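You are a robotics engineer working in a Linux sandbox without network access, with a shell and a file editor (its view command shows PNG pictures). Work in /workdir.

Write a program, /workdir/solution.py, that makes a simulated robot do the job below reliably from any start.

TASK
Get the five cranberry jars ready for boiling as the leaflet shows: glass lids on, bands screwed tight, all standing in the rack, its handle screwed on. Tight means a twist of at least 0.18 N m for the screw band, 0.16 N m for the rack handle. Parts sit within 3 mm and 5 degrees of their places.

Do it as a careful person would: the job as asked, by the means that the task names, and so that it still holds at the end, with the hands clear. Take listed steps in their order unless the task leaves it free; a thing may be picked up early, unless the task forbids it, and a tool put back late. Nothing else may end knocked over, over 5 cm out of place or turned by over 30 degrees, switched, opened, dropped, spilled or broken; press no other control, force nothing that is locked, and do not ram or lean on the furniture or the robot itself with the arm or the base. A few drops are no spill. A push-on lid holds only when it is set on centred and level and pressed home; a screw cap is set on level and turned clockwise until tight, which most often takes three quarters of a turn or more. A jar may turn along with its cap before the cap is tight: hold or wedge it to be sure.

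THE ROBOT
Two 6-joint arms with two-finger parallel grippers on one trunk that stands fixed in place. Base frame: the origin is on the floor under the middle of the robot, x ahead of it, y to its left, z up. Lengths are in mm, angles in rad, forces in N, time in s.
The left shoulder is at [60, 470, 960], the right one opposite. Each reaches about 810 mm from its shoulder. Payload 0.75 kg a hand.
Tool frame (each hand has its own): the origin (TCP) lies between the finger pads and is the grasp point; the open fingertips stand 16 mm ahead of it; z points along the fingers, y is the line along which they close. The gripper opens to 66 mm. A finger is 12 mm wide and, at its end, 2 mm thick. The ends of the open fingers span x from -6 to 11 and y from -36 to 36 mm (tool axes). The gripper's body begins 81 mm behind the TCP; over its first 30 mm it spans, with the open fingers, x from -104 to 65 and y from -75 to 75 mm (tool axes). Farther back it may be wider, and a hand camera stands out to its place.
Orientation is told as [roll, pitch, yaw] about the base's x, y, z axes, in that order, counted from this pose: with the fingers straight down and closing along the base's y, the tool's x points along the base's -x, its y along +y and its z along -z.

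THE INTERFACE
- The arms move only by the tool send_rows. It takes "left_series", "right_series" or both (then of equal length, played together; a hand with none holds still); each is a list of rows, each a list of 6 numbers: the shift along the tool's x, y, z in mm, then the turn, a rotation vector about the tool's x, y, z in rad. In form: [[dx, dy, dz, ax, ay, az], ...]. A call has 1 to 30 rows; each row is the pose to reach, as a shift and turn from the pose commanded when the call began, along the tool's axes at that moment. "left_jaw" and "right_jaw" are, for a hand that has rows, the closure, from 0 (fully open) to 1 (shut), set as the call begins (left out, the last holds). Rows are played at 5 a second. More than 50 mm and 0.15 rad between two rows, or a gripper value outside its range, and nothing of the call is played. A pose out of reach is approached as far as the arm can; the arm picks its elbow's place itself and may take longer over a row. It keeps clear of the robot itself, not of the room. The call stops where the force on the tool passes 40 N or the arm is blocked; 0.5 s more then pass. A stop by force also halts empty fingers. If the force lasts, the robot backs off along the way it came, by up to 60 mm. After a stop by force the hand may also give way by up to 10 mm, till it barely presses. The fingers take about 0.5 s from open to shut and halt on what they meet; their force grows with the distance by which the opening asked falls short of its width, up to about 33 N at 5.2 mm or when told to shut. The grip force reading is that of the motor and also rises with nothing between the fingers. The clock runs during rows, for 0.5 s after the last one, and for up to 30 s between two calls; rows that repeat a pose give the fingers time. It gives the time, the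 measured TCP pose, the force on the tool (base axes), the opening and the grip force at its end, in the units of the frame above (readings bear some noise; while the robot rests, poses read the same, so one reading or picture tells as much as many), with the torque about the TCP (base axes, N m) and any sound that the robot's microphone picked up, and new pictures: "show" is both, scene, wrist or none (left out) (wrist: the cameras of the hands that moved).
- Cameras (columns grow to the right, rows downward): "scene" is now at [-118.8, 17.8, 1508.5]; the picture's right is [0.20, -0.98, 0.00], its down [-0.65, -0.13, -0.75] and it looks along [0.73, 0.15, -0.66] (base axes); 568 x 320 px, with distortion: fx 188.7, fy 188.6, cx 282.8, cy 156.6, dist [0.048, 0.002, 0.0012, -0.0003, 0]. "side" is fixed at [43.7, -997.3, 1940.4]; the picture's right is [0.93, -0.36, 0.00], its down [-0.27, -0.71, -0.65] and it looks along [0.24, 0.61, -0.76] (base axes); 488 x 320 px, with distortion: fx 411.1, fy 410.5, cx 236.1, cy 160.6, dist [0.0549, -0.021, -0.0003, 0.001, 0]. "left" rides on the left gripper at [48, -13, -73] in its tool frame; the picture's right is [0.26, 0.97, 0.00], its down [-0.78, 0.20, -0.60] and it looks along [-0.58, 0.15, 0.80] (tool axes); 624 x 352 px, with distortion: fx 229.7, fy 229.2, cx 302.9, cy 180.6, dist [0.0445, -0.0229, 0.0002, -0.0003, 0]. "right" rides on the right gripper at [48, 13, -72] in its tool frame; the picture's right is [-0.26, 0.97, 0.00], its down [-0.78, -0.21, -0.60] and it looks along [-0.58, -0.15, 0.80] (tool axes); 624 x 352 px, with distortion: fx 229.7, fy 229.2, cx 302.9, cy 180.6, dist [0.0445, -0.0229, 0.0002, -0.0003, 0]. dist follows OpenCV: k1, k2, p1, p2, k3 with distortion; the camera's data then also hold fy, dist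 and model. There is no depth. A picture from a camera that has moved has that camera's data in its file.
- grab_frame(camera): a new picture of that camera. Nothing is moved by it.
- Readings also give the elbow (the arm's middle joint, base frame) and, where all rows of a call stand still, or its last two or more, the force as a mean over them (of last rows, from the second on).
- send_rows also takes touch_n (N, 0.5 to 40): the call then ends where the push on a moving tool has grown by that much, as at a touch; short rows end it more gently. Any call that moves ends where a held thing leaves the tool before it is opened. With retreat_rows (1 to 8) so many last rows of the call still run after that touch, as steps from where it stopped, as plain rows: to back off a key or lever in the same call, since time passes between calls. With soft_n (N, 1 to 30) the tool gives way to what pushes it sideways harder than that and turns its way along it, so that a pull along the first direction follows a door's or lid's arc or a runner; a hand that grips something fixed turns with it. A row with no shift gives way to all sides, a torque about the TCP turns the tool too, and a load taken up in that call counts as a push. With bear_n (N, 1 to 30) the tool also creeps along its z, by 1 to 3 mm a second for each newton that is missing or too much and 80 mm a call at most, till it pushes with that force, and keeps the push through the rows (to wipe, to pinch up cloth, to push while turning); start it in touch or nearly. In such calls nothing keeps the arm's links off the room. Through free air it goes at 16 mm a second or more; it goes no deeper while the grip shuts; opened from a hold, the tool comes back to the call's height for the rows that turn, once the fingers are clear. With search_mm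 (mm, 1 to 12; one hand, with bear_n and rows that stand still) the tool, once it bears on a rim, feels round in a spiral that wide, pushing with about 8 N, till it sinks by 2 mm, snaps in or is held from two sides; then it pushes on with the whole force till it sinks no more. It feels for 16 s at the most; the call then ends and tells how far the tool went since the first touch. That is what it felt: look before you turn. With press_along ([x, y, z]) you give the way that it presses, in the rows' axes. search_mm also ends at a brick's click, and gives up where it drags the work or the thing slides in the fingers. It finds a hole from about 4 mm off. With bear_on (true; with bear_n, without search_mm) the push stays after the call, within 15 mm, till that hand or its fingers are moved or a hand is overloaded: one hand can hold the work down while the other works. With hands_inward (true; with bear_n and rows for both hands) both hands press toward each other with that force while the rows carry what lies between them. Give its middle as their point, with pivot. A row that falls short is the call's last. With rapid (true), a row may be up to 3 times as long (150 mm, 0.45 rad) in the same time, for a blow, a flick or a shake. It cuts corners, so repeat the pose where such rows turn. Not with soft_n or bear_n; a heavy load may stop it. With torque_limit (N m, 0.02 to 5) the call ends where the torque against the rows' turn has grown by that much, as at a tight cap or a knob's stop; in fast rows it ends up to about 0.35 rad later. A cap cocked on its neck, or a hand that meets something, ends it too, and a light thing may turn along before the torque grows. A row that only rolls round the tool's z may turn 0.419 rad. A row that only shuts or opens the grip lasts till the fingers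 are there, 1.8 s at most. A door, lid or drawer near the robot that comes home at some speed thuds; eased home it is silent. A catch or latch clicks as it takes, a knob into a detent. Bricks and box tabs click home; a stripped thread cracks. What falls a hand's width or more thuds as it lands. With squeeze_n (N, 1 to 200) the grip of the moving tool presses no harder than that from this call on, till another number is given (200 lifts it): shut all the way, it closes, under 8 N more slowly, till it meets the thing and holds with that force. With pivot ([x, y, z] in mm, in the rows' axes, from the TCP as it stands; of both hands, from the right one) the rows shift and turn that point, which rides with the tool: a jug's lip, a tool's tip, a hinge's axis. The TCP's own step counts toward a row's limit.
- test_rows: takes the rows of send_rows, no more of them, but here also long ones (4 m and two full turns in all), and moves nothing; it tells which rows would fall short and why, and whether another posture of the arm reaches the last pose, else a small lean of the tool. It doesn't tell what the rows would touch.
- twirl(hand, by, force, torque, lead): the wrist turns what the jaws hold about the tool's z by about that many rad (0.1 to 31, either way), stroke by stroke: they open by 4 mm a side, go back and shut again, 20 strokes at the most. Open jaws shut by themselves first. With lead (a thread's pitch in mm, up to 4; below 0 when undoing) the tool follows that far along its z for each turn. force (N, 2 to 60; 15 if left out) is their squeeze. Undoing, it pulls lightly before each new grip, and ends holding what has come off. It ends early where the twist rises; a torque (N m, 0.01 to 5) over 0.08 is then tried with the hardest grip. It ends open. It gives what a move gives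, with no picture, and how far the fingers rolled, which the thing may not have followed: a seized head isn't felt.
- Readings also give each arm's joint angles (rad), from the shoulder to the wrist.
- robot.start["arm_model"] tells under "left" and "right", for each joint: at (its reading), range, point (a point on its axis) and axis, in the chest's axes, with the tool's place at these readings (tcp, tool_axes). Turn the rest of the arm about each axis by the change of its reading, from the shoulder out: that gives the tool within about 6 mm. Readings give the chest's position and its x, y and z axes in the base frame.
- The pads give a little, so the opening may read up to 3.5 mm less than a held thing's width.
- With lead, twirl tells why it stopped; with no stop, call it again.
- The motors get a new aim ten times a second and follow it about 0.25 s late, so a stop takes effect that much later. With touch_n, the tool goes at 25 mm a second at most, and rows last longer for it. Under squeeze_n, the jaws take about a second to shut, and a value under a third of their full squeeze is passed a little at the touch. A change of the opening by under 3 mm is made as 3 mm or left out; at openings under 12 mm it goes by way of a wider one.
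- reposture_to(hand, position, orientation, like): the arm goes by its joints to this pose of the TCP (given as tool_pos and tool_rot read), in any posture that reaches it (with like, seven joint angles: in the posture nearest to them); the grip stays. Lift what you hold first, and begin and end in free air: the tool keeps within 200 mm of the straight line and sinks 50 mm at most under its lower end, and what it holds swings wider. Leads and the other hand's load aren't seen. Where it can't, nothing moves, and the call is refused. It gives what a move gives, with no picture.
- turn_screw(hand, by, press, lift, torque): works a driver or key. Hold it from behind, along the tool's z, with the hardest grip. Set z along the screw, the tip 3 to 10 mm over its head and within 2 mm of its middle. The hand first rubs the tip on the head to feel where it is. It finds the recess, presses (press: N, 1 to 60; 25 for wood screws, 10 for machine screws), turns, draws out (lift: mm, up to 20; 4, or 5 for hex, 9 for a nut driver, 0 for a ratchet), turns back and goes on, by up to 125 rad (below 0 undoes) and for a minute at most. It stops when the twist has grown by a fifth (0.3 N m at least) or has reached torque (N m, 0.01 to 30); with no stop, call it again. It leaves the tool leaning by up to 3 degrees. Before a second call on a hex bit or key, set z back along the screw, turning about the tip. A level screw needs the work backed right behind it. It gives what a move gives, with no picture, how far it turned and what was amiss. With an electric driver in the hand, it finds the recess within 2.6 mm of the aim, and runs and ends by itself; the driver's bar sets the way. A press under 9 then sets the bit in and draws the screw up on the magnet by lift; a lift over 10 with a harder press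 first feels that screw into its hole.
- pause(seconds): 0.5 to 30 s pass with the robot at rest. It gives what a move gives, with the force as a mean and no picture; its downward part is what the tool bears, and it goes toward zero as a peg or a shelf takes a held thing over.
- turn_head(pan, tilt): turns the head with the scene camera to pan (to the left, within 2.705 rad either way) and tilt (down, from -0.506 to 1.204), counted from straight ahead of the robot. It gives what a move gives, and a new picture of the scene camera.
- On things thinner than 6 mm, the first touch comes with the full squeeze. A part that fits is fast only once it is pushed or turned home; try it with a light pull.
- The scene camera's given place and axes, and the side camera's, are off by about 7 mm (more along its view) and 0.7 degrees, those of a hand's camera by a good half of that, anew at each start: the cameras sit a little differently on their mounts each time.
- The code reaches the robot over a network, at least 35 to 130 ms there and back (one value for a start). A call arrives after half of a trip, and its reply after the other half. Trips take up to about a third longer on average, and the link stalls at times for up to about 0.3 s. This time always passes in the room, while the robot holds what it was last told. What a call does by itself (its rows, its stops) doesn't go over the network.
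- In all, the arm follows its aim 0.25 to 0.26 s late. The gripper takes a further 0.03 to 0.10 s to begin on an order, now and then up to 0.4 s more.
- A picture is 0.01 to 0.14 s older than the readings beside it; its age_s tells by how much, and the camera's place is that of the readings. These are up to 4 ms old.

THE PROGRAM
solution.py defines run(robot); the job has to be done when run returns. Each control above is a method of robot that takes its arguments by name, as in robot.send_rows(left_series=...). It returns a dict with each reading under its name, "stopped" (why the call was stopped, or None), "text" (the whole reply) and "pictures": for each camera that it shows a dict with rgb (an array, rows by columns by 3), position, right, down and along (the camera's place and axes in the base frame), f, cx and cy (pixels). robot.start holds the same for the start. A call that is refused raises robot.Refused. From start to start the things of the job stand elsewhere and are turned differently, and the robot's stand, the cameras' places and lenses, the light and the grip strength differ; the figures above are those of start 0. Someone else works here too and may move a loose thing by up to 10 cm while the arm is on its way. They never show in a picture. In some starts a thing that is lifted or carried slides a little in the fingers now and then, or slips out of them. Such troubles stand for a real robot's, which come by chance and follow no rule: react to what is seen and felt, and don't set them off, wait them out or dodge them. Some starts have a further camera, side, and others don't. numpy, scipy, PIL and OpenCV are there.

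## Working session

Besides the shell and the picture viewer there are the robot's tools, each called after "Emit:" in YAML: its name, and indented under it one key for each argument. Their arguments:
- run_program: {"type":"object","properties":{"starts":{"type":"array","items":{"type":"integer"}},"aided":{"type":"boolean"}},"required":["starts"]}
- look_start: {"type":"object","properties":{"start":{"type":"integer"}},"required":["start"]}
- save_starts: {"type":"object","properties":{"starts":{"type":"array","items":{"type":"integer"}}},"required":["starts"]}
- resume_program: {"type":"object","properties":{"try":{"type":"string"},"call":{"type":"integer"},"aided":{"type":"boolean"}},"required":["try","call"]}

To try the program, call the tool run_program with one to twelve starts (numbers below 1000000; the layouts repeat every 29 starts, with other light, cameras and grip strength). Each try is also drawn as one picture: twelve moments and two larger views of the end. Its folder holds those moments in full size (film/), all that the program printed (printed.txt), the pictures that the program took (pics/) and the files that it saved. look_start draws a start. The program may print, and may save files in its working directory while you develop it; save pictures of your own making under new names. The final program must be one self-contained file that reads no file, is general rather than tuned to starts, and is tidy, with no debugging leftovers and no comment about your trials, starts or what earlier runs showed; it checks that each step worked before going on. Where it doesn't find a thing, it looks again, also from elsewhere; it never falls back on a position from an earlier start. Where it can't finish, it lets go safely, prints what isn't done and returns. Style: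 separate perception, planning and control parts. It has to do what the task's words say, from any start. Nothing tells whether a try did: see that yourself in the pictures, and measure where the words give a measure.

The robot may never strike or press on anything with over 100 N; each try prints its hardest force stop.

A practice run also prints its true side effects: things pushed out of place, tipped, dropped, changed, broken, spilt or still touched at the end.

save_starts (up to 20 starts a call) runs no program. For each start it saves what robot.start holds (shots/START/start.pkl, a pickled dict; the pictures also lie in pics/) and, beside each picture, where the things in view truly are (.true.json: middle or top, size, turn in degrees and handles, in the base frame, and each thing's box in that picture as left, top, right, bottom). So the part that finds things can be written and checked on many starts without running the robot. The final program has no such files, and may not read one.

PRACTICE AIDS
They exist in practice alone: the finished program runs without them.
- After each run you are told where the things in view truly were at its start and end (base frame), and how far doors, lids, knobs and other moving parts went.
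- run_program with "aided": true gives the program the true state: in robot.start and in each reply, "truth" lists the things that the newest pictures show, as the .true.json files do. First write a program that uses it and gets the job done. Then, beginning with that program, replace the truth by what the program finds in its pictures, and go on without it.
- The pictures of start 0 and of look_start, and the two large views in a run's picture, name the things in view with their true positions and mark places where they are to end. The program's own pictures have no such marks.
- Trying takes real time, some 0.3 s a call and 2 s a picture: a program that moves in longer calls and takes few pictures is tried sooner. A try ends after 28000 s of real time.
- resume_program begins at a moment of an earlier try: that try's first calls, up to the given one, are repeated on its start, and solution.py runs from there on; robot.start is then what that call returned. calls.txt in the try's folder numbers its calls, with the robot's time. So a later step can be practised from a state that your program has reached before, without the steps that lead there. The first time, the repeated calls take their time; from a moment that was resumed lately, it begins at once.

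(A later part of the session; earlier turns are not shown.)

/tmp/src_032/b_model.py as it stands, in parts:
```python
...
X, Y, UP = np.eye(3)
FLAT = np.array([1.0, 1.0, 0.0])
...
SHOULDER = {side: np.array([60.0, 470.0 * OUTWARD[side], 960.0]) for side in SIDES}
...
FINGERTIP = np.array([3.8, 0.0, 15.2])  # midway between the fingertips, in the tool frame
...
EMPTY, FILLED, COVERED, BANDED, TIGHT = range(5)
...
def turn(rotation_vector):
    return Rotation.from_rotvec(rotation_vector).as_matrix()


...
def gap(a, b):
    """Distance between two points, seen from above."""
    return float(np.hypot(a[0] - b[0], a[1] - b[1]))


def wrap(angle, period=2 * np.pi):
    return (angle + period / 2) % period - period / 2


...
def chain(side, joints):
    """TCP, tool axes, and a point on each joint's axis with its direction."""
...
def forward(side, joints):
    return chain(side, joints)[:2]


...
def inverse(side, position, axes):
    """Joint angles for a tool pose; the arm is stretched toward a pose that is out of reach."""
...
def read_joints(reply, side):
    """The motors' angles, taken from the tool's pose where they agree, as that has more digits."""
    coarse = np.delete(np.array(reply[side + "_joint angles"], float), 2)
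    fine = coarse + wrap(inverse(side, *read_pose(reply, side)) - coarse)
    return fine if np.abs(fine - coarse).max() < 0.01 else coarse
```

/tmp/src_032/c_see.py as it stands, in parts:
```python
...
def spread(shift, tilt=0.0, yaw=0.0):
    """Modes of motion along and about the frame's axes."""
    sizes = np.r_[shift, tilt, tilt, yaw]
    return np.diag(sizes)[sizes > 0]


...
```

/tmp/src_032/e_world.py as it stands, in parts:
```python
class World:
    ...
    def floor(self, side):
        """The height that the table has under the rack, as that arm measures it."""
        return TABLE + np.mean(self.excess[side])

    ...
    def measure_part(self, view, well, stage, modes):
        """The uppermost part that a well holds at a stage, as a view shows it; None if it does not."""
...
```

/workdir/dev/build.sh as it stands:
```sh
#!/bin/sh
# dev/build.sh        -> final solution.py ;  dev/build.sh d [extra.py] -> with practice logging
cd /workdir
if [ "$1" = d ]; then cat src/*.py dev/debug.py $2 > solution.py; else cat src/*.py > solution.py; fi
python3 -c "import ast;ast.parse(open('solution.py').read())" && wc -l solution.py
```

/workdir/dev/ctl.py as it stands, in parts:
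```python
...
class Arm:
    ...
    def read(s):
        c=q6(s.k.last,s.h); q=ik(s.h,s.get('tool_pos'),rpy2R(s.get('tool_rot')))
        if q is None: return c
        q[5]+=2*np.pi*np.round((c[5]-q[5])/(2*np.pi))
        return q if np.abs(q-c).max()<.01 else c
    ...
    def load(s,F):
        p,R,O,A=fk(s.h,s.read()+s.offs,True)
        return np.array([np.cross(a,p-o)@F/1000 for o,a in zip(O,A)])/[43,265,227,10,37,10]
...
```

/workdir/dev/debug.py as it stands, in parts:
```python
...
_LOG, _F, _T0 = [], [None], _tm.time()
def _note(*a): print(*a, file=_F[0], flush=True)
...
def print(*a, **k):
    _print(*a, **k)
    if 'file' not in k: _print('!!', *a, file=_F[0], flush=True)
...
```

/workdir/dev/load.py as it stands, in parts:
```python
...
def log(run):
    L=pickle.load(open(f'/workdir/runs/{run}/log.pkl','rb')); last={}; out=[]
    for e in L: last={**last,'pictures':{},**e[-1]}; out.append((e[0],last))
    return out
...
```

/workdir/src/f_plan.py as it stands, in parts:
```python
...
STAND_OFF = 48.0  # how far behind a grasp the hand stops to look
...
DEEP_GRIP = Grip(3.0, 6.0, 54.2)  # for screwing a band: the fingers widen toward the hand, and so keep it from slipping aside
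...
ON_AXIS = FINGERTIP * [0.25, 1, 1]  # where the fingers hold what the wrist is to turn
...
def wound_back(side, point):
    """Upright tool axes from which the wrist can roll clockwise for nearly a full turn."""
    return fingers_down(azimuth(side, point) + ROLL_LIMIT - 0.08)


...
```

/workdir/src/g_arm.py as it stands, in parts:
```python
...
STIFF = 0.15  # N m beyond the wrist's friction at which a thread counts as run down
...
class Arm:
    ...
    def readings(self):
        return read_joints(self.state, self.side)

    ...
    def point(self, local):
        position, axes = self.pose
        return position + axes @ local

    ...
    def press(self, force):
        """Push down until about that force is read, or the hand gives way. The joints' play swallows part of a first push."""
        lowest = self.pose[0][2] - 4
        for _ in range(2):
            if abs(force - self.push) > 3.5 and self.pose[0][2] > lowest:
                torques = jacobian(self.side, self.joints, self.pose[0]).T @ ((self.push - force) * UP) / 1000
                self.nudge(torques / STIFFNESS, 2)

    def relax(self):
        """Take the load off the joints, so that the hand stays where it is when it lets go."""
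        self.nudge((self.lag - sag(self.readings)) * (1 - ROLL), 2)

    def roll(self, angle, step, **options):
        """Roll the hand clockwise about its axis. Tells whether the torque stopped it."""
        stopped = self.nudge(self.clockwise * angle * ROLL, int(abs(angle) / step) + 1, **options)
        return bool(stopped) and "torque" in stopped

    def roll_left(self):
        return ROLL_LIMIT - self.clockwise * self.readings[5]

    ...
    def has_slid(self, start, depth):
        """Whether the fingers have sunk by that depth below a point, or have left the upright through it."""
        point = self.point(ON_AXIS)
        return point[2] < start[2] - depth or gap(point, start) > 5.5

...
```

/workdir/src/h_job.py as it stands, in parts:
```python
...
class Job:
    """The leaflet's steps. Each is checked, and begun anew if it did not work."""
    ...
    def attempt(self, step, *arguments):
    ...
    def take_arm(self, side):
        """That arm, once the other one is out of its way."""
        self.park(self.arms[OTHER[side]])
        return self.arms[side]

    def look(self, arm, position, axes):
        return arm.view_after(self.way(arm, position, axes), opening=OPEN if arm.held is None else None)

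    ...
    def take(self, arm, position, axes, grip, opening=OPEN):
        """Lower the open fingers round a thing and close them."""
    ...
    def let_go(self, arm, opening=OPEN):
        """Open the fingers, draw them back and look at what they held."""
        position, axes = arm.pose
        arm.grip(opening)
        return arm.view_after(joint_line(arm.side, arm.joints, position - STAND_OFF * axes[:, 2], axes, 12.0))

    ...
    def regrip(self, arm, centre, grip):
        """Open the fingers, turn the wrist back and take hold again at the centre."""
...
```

```bash
cd /workdir && cat > dev/t103.py <<'EOF'
import pickle,numpy as np,glob
exec(open('/workdir/dev/load.py').read())
A=[]
for d in sorted(glob.glob('/workdir/runs/032_start*')):
    L=pickle.load(open(d+'/log.pkl','rb')); st=dict(L[0][2])
    for tag,kw,rep in L[1:]:
        h='left' if 'left_series' in kw else 'right'; new={**st,**{k:v for k,v in rep.items() if k!='pictures'}}
        q0,q=read_joints(st,h),read_joints(new,h); p,R,pts,ax=chain(h,q)
        W=np.array(new[h+'_wrist_force']),np.array(new[h+'_wrist_torque'])
        tau=np.cross(ax,p-pts)@W[0]/1000+ax@W[1]
        # commanded joint path
        p0,R0=forward(h,q0); rows=np.array(kw[h+'_series']); C=np.array([q0]+[inverse(h,p0+R0@r[:3],R0@turn(r[3:])) for r in rows]); D=wrap(np.diff(C,axis=0))
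        last=np.zeros(6)
        for j in range(6):
            for x in D[::-1,j]:
                if abs(x)<2e-4: continue
                if last[j]==0 or np.sign(x)==np.sign(last[j]): last[j]+=x
                else: break
        com=[(SHOULDER[h]+pts[2])/2+ (pts[2]-SHOULDER[h])*.15,pts[2]+(pts[3]-pts[2])*.33,pts[2]+(pts[3]-pts[2])*.7,pts[3]+R[:,2]*90]; m=[.79,.32,.41,.75]
        g=[sum(mm*9.81*np.cross(c-pts[j],-UP)@ax[j]/1000 for mm,c in list(zip(m,com))[k:]) for j,k in ((1,0),(2,1),(3,3),(4,3))]
        A.append((d[-3:],tag,h,q,tau,last,np.array([0,*g,0]),new[h+'_grip_width'],new['stopped'],wrap(C[-1]-C[0]),wrap(q-q0)))
        st=new
    del L
pickle.dump(A,open('/tmp/tau.pkl','wb'))
EOF
timeout 550 python3 dev/t103.py; cat > dev/t104.py <<'EOF'
import pickle,numpy as np
A=pickle.load(open('/tmp/tau.pkl','rb'))
F=[a for a in A if a[7]>60 and not a[8] and any(k in a[1] for k in('look','park','let_go','wind_back','hand_over')) and not a[1].endswith('grip')]
for j in range(6):
    X=np.array([(abs(a[6][j]),a[4][j],np.sign(a[5][j])) for a in F if abs(a[5][j])>.05])
    print('J',j+1,len(X))
    e=np.unique(np.percentile(X[:,0],[0,5,20,40,60,80,95,100]))
    for lo,hi in zip(e,e[1:]) if len(e)>1 else [(0,0)]:
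        m=(X[:,0]>=lo)&(X[:,0]<=hi); u,d=X[m&(X[:,2]>0),1],X[m&(X[:,2]<0),1]
        print('   load %.2f-%.2f  fwd n%d %.3f sd %.3f | back n%d %.3f sd %.3f'%(lo,hi,len(u),u.mean() if len(u) else np.nan,u.std() if len(u) else 0,len(d),d.mean() if len(d) else np.nan,d.std() if len(d) else 0))
C=[(a,b) for a,b in zip(A,A[1:]) if a[2]==b[2] and a[0]==b[0] and not b[8] and any(b[1].endswith(k) for k in('press','relax','wrench.roll'))]
for j in range(6):
    x=np.array([b[9][j]-b[10][j] for a,b in C]); y=np.array([b[4][j]-a[4][j] for a,b in C]); m=abs(x)>.008
    print('K',j+1,m.sum(),'%.1f'%((x[m]@y[m])/(x[m]@x[m])),'inv %.1f'%((y[m]@y[m])/(x[m]@y[m])))
EOF
python3 dev/t104.py
```

```text
J 1 666
   load 0.00-0.00  fwd n260 -0.054 sd 0.307 | back n406 0.054 sd 0.244
J 2 923
   load 1.98-2.11  fwd n0 nan sd 0.000 | back n47 0.105 sd 0.358
   load 2.11-5.57  fwd n42 0.141 sd 0.300 | back n96 0.242 sd 0.407
   load 5.57-6.83  fwd n88 0.002 sd 0.498 | back n96 0.491 sd 0.599
   load 6.83-7.42  fwd n74 0.331 sd 0.474 | back n111 1.012 sd 0.467
   load 7.42-8.42  fwd n88 0.142 sd 0.781 | back n96 0.769 sd 0.889
   load 8.42-8.88  fwd n86 0.411 sd 0.955 | back n52 1.130 sd 0.524
   load 8.88-9.08  fwd n34 0.102 sd 1.049 | back n13 1.358 sd 0.554
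J 3 836
   load 2.13-2.73  fwd n10 -0.664 sd 0.407 | back n32 1.338 sd 0.313
   load 2.73-3.12  fwd n35 -0.895 sd 0.526 | back n91 1.205 sd 0.594
   load 3.12-3.21  fwd n63 -1.461 sd 0.505 | back n105 0.992 sd 0.585
   load 3.21-3.33  fwd n61 -1.127 sd 0.510 | back n107 1.318 sd 0.670
   load 3.33-3.37  fwd n31 -1.229 sd 0.548 | back n137 1.508 sd 0.746
   load 3.37-3.44  fwd n22 -0.790 sd 0.933 | back n104 1.528 sd 0.894
   load 3.44-3.59  fwd n23 -1.774 sd 0.893 | back n19 1.458 sd 0.723
J 4 123
   load 0.00-0.00  fwd n2 0.068 sd 0.011 | back n5 0.091 sd 0.049
   load 0.00-0.01  fwd n8 0.050 sd 0.083 | back n10 0.010 sd 0.107
   load 0.01-0.03  fwd n4 0.037 sd 0.098 | back n20 -0.013 sd 0.099
   load 0.03-0.08  fwd n9 0.000 sd 0.081 | back n16 0.041 sd 0.116
   load 0.08-0.29  fwd n17 -0.009 sd 0.180 | back n7 0.145 sd 0.117
   load 0.29-0.35  fwd n18 -0.263 sd 0.101 | back n0 nan sd 0.000
   load 0.35-0.40  fwd n7 -0.231 sd 0.059 | back n0 nan sd 0.000
J 5 871
   load 0.00-0.00  fwd n37 0.499 sd 0.886 | back n7 -0.176 sd 0.575
   load 0.00-0.01  fwd n108 0.466 sd 0.889 | back n23 -0.042 sd 0.914
   load 0.01-0.01  fwd n129 0.557 sd 0.818 | back n46 0.212 sd 0.683
   load 0.01-0.02  fwd n110 0.524 sd 0.795 | back n65 -0.560 sd 0.898
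   load 0.02-0.05  fwd n140 0.180 sd 0.785 | back n35 0.091 sd 0.866
   load 0.05-0.15  fwd n67 0.331 sd 1.012 | back n64 -0.478 sd 1.194
   load 0.15-0.39  fwd n14 -0.151 sd 1.042 | back n30 0.294 sd 0.482
J 6 920
   load 0.00-0.00  fwd n408 -0.046 sd 0.028 | back n512 0.045 sd 0.025
K 1 15 -66.5 inv -67.2
K 2 654 -210.9 inv -225.3
K 3 479 -232.1 inv -258.8
K 4 16 -58.7 inv -62.7
K 5 87 -64.7 inv -151.8
K 6 248 -15.9 inv -19.5
```

```bash
cd /workdir && cat > dev/t105.py <<'EOF'
import pickle,numpy as np
A=pickle.load(open('/tmp/tau.pkl','rb'))
C=[(a,b) for a,b in zip(A,A[1:]) if a[2]==b[2] and a[0]==b[0] and not b[8] and not a[8] and any(k in b[1] for k in('look','park','hand_over','free_socket')) and not b[1].endswith('grip')]
for j in range(1,5):
    x=np.array([b[6][j]-a[6][j] for a,b in C]); y=np.array([b[10][j]-b[9][j] for a,b in C]); s=np.array([np.sign(b[5][j])-np.sign(a[5][j]) for a,b in C]); m=(abs(x)>.15)&(abs(y)<.2)
    co=np.linalg.lstsq(np.c_[x[m],s[m]],y[m],rcond=None)[0]
    print('J',j+1,m.sum(),'K %.1f'%(1/co[0]),'lag/dir %.4f'%co[1],'resid %.4f'%(y[m]-np.c_[x[m],s[m]]@co).std())
    if j>2:
        for a,b in [c for c,k in zip(C,m) if k][:14]: print('   ',b[1][-30:],'dg %.2f dlag %.4f'%(b[6][j]-a[6][j],b[10][j]-b[9][j]),'w',b[7])
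EOF
python3 dev/t105.py
```

```text
J 2 813 K 390.5 lag/dir -0.0090 resid 0.0094
J 3 404 K 270.9 lag/dir -0.0062 resid 0.0132
J 4 30 K 35.2 lag/dir -0.0037 resid 0.0179
    bring_part.fetch.look dg 0.18 dlag 0.0025 w 65.9
    _handle.fetch_handle.hand_over dg -0.17 dlag -0.0211 w 6.8
    le.fetch_handle.hand_over.park dg 0.29 dlag 0.0255 w 39.7
    bring_part.fetch.look dg -0.19 dlag 0.0069 w 65.9
    bring_part.fetch.look dg -0.17 dlag -0.0018 w 65.9
    le.fetch_handle.hand_over.park dg 0.29 dlag 0.0235 w 40.0
    bring_part.fetch.look dg 0.18 dlag 0.0007 w 66.1
    _handle.fetch_handle.hand_over dg -0.21 dlag -0.0553 w 6.7
    le.fetch_handle.hand_over.park dg 0.24 dlag 0.0189 w 39.7
    bring_part.fetch.look dg -0.22 dlag 0.0012 w 65.9
    bring_part.fetch.look dg -0.17 dlag -0.0026 w 65.7
    andle.fetch_handle.free_socket dg -0.50 dlag 0.0051 w 6.9
    .fetch_handle.free_socket.park dg 0.24 dlag 0.0164 w 65.7
    le.fetch_handle.hand_over.park dg 0.31 dlag 0.0245 w 39.9
J 5 36 K 947.5 lag/dir -0.0026 resid 0.0083
    draw_rack.look dg 0.16 dlag -0.0048 w 65.9
    bring_part.fetch.look dg 0.27 dlag 0.0144 w 65.9
    bring_part.fetch.look dg 0.16 dlag 0.0078 w 65.9
    bring_part.fetch.look dg 0.19 dlag 0.0149 w 65.5
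    bring_part.fetch.look dg 0.32 dlag 0.0076 w 65.5
    bring_part.fetch.look dg 0.16 dlag -0.0027 w 65.9
    bring_part.fetch.look dg 0.17 dlag -0.0039 w 65.9
    bring_part.fetch.look dg 0.32 dlag 0.0069 w 65.9
    bring_part.fetch.look dg 0.18 dlag -0.0059 w 65.9
    le.fetch_handle.hand_over.park dg -0.15 dlag -0.0018 w 40.0
    bring_part.fetch.look dg 0.35 dlag 0.0136 w 66.1
    bring_part.fetch.look dg 0.16 dlag 0.0006 w 66.1
    draw_rack.look dg 0.17 dlag -0.0037 w 65.9
    bring_part.fetch.look dg 0.19 dlag 0.0004 w 65.9
```

```bash
cd /workdir; cat > /tmp/x2.py <<'EOF'
def _work(job):
    job.attempt(job.survey); job.attempt(job.draw_rack)
    for stage in (1, 2, 3): job.attempt(job.bring_part, stage)
    w = job.world; well = w.rack.stages.index(BANDED); side = 'right'
    arm = job.take_arm(side); foot = w.rack.part(well).foot; axes = wound_back(side, foot)
    view = job.look(arm, foot + (6 + STAND_OFF) * UP - axes @ FINGERTIP, axes)
    part = w.measure_part(view, well, BANDED, spread([2.5, 2.5, 2.5], 0.02)) or w.rack.part(well)
    centre = part.foot * FLAT + (w.floor(side) + 61 + 3) * UP
    def tell(what):
        tr = _LOG[-1][2].get('truth') or []; o = {}
        for n in ('jar', 'band', 'lid', 'rack'):
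            c = [x for x in tr if x['name'].endswith(n) and (n == 'rack' or gap(x['centre'], centre) < 15)]
            o[n] = c[0]['yaw'] if c else np.nan
            if n == 'band' and c: o['z'] = c[0]['centre'][2]
        _note('EXP %-14s q6 %4.0f' % (what, np.degrees(-arm.readings[5])), 'F %4.1f T %5.2f' % (arm.push, arm.twist), 'rel %4.0f' % np.degrees(wrap(np.radians(o['band'] - o['jar']))), 'dz %.1f' % (arm.point(ON_AXIS)[2] - centre[2]), o, 'S' if arm.state['stopped'] else '')
        return o
    tell('loose')
    job.take(arm, centre - axes @ ON_AXIS, axes, DEEP_GRIP)
    def ready(f):
        if arm.roll_left() < 0.9 or arm.has_slid(centre, 6.0):
            arm.relax(); job.regrip(arm, centre, DEEP_GRIP)
        arm.press(f)
    for _ in range(2):
        ready(12.0); arm.roll(2.65, 0.26, show='wrist'); tell('run')
    ready(6.0); arm.roll(1.2, 0.26, show='wrist'); o = tell('run'); spun = 0
    for _ in range(16):
        ready(6.0); arm.roll(0.2, 0.07, show='wrist'); o, before = tell('6 N'), o
        spun += abs(o['jar'] - before['jar']) > 4
        if spun >= 3: break
    for f in (10.0, 14.0):
        for _ in range(3):
            ready(f); arm.roll(0.2, 0.07, show='wrist'); tell('%d N' % f)
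    for f, a, s in ((14.0, 0.04, 0.05), (14.0, 0.04, 0.05), (14.0, 0.08, 0.1), (14.0, 0.08, 0.1), (14.0, 0.2, 0.3), (14.0, 0.2, 0.3), (14.0, 0.4, 0.41), (14.0, 0.4, 0.41), (18.0, 0.2, 0.3), (18.0, 0.2, 0.3)):
        ready(f); arm.roll(a, s, show='wrist'); tell('%d N %.2f' % (f, a))
    ready(14.0); arm.roll(0.7, 0.05, torque_limit=STIFF, show='wrist'); tell('slow stop')
    ready(14.0); arm.roll(0.8, 0.26, torque_limit=STIFF, show='wrist'); tell('fast stop')
    for _ in range(4):
        ready(14.0); arm.roll(-0.12, 0.07, show='wrist'); tell('back')
    for _ in range(3):
        ready(14.0); arm.roll(0.25, 0.13, show='wrist'); tell('again')
    arm.relax(); job.let_go(arm); tell('end')
Job.work = _work
EOF
sh dev/build.sh d /tmp/x2.py
```

```text
1965 solution.py
```

Emit:
run_program:
  starts: [89,129,111,145]
  aided: true

```text
start 89: the program ran to its end; ended at 280 s after 166 calls; force stops 0; side effects: none; picture: runs/034_start89/film.png
truly, at the start (base frame, mm): preserving rack middle [495.0, 70.0, 756.0], turned -89.0 degrees; cranberry jar middle [623.0, 325.0, 785.0], turned -90.0 degrees; glass sealing lid middle [623.0, -139.0, 757.0], turned -90.0 degrees; cranberry jar middle [623.0, 239.0, 785.0], turned -90.0 degrees; glass sealing lid middle [551.0, -325.0, 757.0], turned -93.0 degrees; cranberry jar middle [535.0, 411.0, 785.0], turned -90.0 degrees; glass sealing lid middle [646.0, -297.0, 757.0], turned -47.0 degrees; cranberry jar middle [535.0, 325.0, 785.0], turned -90.0 degrees; glass sealing lid middle [535.0, -139.0, 757.0], turned -90.0 degrees; cranberry jar middle [535.0, 239.0, 785.0], turned -90.0 degrees; glass sealing lid middle [553.0, -251.0, 757.0], turned 42.0 degrees; screw band middle [433.0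, 381.0, 761.0], turned -163.0 degrees; screw band middle [447.0, 239.0, 761.0], turned -90.0 degrees; screw band middle [447.0, -139.0, 761.0], turned -90.0 degrees; screw band middle [447.0, -225.0, 761.0], turned -90.0 degrees; screw band middle [447.0, -311.0, 761.0], turned -90.0 degrees
truly, at the end (base frame, mm): preserving rack middle [304.0, 2.0, 756.0], turned -88.0 degrees; cranberry jar middle [623.0, 325.0, 785.0], turned -90.0 degrees; glass sealing lid middle [623.0, -139.0, 757.0], turned -90.0 degrees; cranberry jar middle [623.0, 239.0, 785.0], turned -90.0 degrees; glass sealing lid middle [551.0, -325.0, 757.0], turned -93.0 degrees; cranberry jar middle [535.0, 411.0, 785.0], turned -90.0 degrees; glass sealing lid middle [646.0, -297.0, 757.0], turned -47.0 degrees; cranberry jar middle [535.0, 325.0, 785.0], turned -90.0 degrees; glass sealing lid middle [249.0, -43.0, 817.0], turned 26.0 degrees; cranberry jar middle [248.0, -43.0, 783.0], turned -40.0 degrees; glass sealing lid middle [553.0, -251.0, 757.0], turned 42.0 degrees; screw band middle [433.0, 381.0, 761.0], turned -163.0 degrees; screw band middle [447.0, 239.0, 761.0], turned -90.0 degrees; screw band middle [248.0, -43.0, 816.0], turned -78.0 degrees; screw band middle [447.0, -225.0, 761.0], turned -90.0 degrees; screw band middle [447.0, -311.0, 761.0], turned -90.0 degrees
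Once more, as the lid slipped out of the fingers
Not done: 4 jars to stand in the rack, 4 lids to put on, 4 bands to put on, 5 bands to screw tight, 1 handle to screw on

start 129: the program ran to its end; ended at 156 s after 69 calls; force stops 0; side effects: none; picture: runs/034_start129/film.png
truly, at the start (base frame, mm): preserving rack middle [555.0, 74.0, 756.0], turned -88.0 degrees; cranberry jar middle [623.0, 375.0, 785.0], turned -90.0 degrees; glass sealing lid middle [639.0, -92.0, 757.0], turned 107.0 degrees; cranberry jar middle [623.0, 289.0, 785.0], turned -90.0 degrees; glass sealing lid middle [623.0, -175.0, 757.0], turned -90.0 degrees; cranberry jar middle [535.0, 461.0, 785.0], turned -90.0 degrees; glass sealing lid middle [645.0, -249.0, 757.0], turned 42.0 degrees; cranberry jar middle [469.0, 367.0, 785.0], turned 31.0 degrees; glass sealing lid middle [535.0, -89.0, 757.0], turned -90.0 degrees; cranberry jar middle [535.0, 289.0, 785.0], turned -90.0 degrees; glass sealing lid middle [517.0, -195.0, 757.0], turned -90.0 degrees; screw band middle [322.0, 389.0, 755.0], turned 135.0 degrees; screw band middle [447.0, 289.0, 761.0], turned -90.0 degrees; screw band middle [447.0, -89.0, 761.0], turned -90.0 degrees; screw band middle [447.0, -175.0, 761.0], turned -90.0 degrees; screw band middle [468.0, -261.0, 761.0], turned 91.0 degrees
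truly, at the end (base frame, mm): preserving rack middle [483.0, 96.0, 756.0], turned -89.0 degrees; cranberry jar middle [623.0, 375.0, 785.0], turned -90.0 degrees; glass sealing lid middle [639.0, -92.0, 757.0], turned 107.0 degrees; cranberry jar middle [623.0, 289.0, 785.0], turned -90.0 degrees; glass sealing lid middle [623.0, -175.0, 757.0], turned -90.0 degrees; cranberry jar middle [535.0, 461.0, 785.0], turned -90.0 degrees; glass sealing lid middle [645.0, -249.0, 757.0], turned 42.0 degrees; cranberry jar middle [469.0, 367.0, 785.0], turned 31.0 degrees; glass sealing lid middle [535.0, -89.0, 757.0], turned -90.0 degrees; cranberry jar middle [535.0, 289.0, 785.0], turned -90.0 degrees; glass sealing lid middle [517.0, -195.0, 757.0], turned -90.0 degrees; screw band middle [322.0, 389.0, 755.0], turned 135.0 degrees; screw band middle [447.0, 289.0, 761.0], turned -90.0 degrees; screw band middle [447.0, -89.0, 761.0], turned -90.0 degrees; screw band middle [447.0, -175.0, 761.0], turned -90.0 degrees; screw band middle [468.0, -261.0, 761.0], turned 91.0 degrees
Once more, as the fingers did not get round the thing
Once more, as the rack is not where it was
Once more, as the rack is not where it was
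Once more, as the rack is not where it was
Once more, as the rack is not where it was
Once more, as the rack is not where it was
Once more, as the rack is not where it was
Once more, as the rack is not where it was
Once more, as the rack is not where it was
Once more, as the rack is not where it was
Stopping, as the rack is not where it was
Not done: 5 jars to stand in the rack, 5 lids to put on, 5 bands to put on, 5 bands to screw tight, 1 handle to screw on

start 111: the program ran to its end; ended at 255 s after 138 calls; force stops 0; side effects: none; picture: runs/034_start111/film.png
truly, at the start (base frame, mm): preserving rack middle [528.0, 89.0, 756.0], turned -3.0 degrees; cranberry jar middle [613.0, 398.0, 785.0], turned -74.0 degrees; glass sealing lid middle [623.0, -89.0, 757.0], turned -90.0 degrees; cranberry jar middle [636.0, 286.0, 785.0], turned 17.0 degrees; glass sealing lid middle [623.0, -175.0, 757.0], turned -90.0 degrees; cranberry jar middle [535.0, 461.0, 785.0], turned -90.0 degrees; glass sealing lid middle [623.0, -261.0, 757.0], turned -90.0 degrees; cranberry jar middle [535.0, 375.0, 785.0], turned -90.0 degrees; glass sealing lid middle [533.0, -74.0, 757.0], turned -84.0 degrees; cranberry jar middle [535.0, 289.0, 785.0], turned -90.0 degrees; glass sealing lid middle [546.0, -216.0, 757.0], turned 153.0 degrees; screw band middle [447.0, 375.0, 761.0], turned -90.0 degrees; screw band middle [447.0, 289.0, 761.0], turned -90.0 degrees; screw band middle [447.0, -89.0, 761.0], turned -90.0 degrees; screw band middle [447.0, -175.0, 761.0], turned -90.0 degrees; screw band middle [447.0, -261.0, 761.0], turned -90.0 degrees
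truly, at the end (base frame, mm): preserving rack middle [310.0, -1.0, 756.0], turned -9.0 degrees; cranberry jar middle [613.0, 398.0, 785.0], turned -74.0 degrees; glass sealing lid middle [624.0, -90.0, 757.0], turned -89.0 degrees; cranberry jar middle [636.0, 286.0, 785.0], turned 17.0 degrees; glass sealing lid middle [624.0, -176.0, 757.0], turned -90.0 degrees; cranberry jar middle [535.0, 461.0, 785.0], turned -90.0 degrees; glass sealing lid middle [625.0, -262.0, 757.0], turned -90.0 degrees; cranberry jar middle [535.0, 375.0, 785.0], turned -90.0 degrees; glass sealing lid middle [259.0, -52.0, 817.0], turned -43.0 degrees; cranberry jar middle [260.0, -52.0, 783.0], turned -105.0 degrees; glass sealing lid middle [548.0, -218.0, 757.0], turned 153.0 degrees; screw band middle [448.0, 373.0, 761.0], turned -89.0 degrees; screw band middle [447.0, 289.0, 761.0], turned -90.0 degrees; screw band middle [260.0, -52.0, 816.0], turned -148.0 degrees; screw band middle [448.0, -178.0, 761.0], turned -90.0 degrees; screw band middle [449.0, -264.0, 761.0], turned -90.0 degrees
Not done: 4 jars to stand in the rack, 4 lids to put on, 4 bands to put on, 5 bands to screw tight, 1 handle to screw on

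start 145: the program ran to its end; ended at 251 s after 144 calls; force stops 0; side effects: none; picture: runs/034_start145/film.png
truly, at the start (base frame, mm): preserving rack middle [563.0, 93.0, 756.0], turned -86.0 degrees; cranberry jar middle [623.0, 375.0, 785.0], turned -90.0 degrees; glass sealing lid middle [623.0, -89.0, 757.0], turned -90.0 degrees; cranberry jar middle [623.0, 289.0, 785.0], turned -90.0 degrees; glass sealing lid middle [623.0, -175.0, 757.0], turned -90.0 degrees; cranberry jar middle [535.0, 461.0, 785.0], turned -90.0 degrees; glass sealing lid middle [623.0, -261.0, 757.0], turned -90.0 degrees; cranberry jar middle [535.0, 375.0, 785.0], turned -90.0 degrees; glass sealing lid middle [547.0, -131.0, 757.0], turned -156.0 degrees; cranberry jar middle [535.0, 289.0, 785.0], turned -90.0 degrees; glass sealing lid middle [517.0, -243.0, 757.0], turned 75.0 degrees; screw band middle [435.0, 423.0, 761.0], turned 34.0 degrees; screw band middle [447.0, 289.0, 761.0], turned -90.0 degrees; screw band middle [447.0, -89.0, 761.0], turned -90.0 degrees; screw band middle [447.0, -175.0, 761.0], turned -90.0 degrees; screw band middle [447.0, -261.0, 761.0], turned -90.0 degrees
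truly, at the end (base frame, mm): preserving rack middle [302.0, 4.0, 756.0], turned -85.0 degrees; cranberry jar middle [623.0, 375.0, 785.0], turned -90.0 degrees; glass sealing lid middle [623.0, -89.0, 757.0], turned -90.0 degrees; cranberry jar middle [623.0, 289.0, 785.0], turned -90.0 degrees; glass sealing lid middle [623.0, -175.0, 757.0], turned -90.0 degrees; cranberry jar middle [535.0, 461.0, 785.0], turned -90.0 degrees; glass sealing lid middle [623.0, -261.0, 757.0], turned -90.0 degrees; cranberry jar middle [535.0, 375.0, 785.0], turned -90.0 degrees; glass sealing lid middle [248.0, -42.0, 817.0], turned -50.0 degrees; cranberry jar middle [248.0, -42.0, 783.0], turned -51.0 degrees; glass sealing lid middle [517.0, -243.0, 757.0], turned 75.0 degrees; screw band middle [435.0, 423.0, 761.0], turned 34.0 degrees; screw band middle [447.0, 289.0, 761.0], turned -90.0 degrees; screw band middle [248.0, -42.0, 816.0], turned -86.0 degrees; screw band middle [447.0, -175.0, 761.0], turned -90.0 degrees; screw band middle [447.0, -261.0, 761.0], turned -90.0 degrees
Once more, as the band is not where it was
Not done: 4 jars to stand in the rack, 4 lids to put on, 4 bands to put on, 5 bands to screw tight, 1 handle to screw on
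```

```bash
cd /workdir && ls && ls runs | tail -20 && wc -l src/*.py
```

```text
dev
pics
runs
shots
solution.py
src
start0
view
032_start104
032_start108
032_start110
032_start111
032_start113
032_start114
032_start117
032_start121
032_start128
032_start138
032_start145
032_start156
033_start111
033_start116
033_start129
033_start89
034_start111
034_start129
034_start145
034_start89
   15 src/a_head.py
  154 src/b_model.py
  302 src/c_see.py
  234 src/d_find.py
  150 src/e_world.py
  245 src/f_plan.py
  240 src/g_arm.py
  509 src/h_job.py
 1849 total
```

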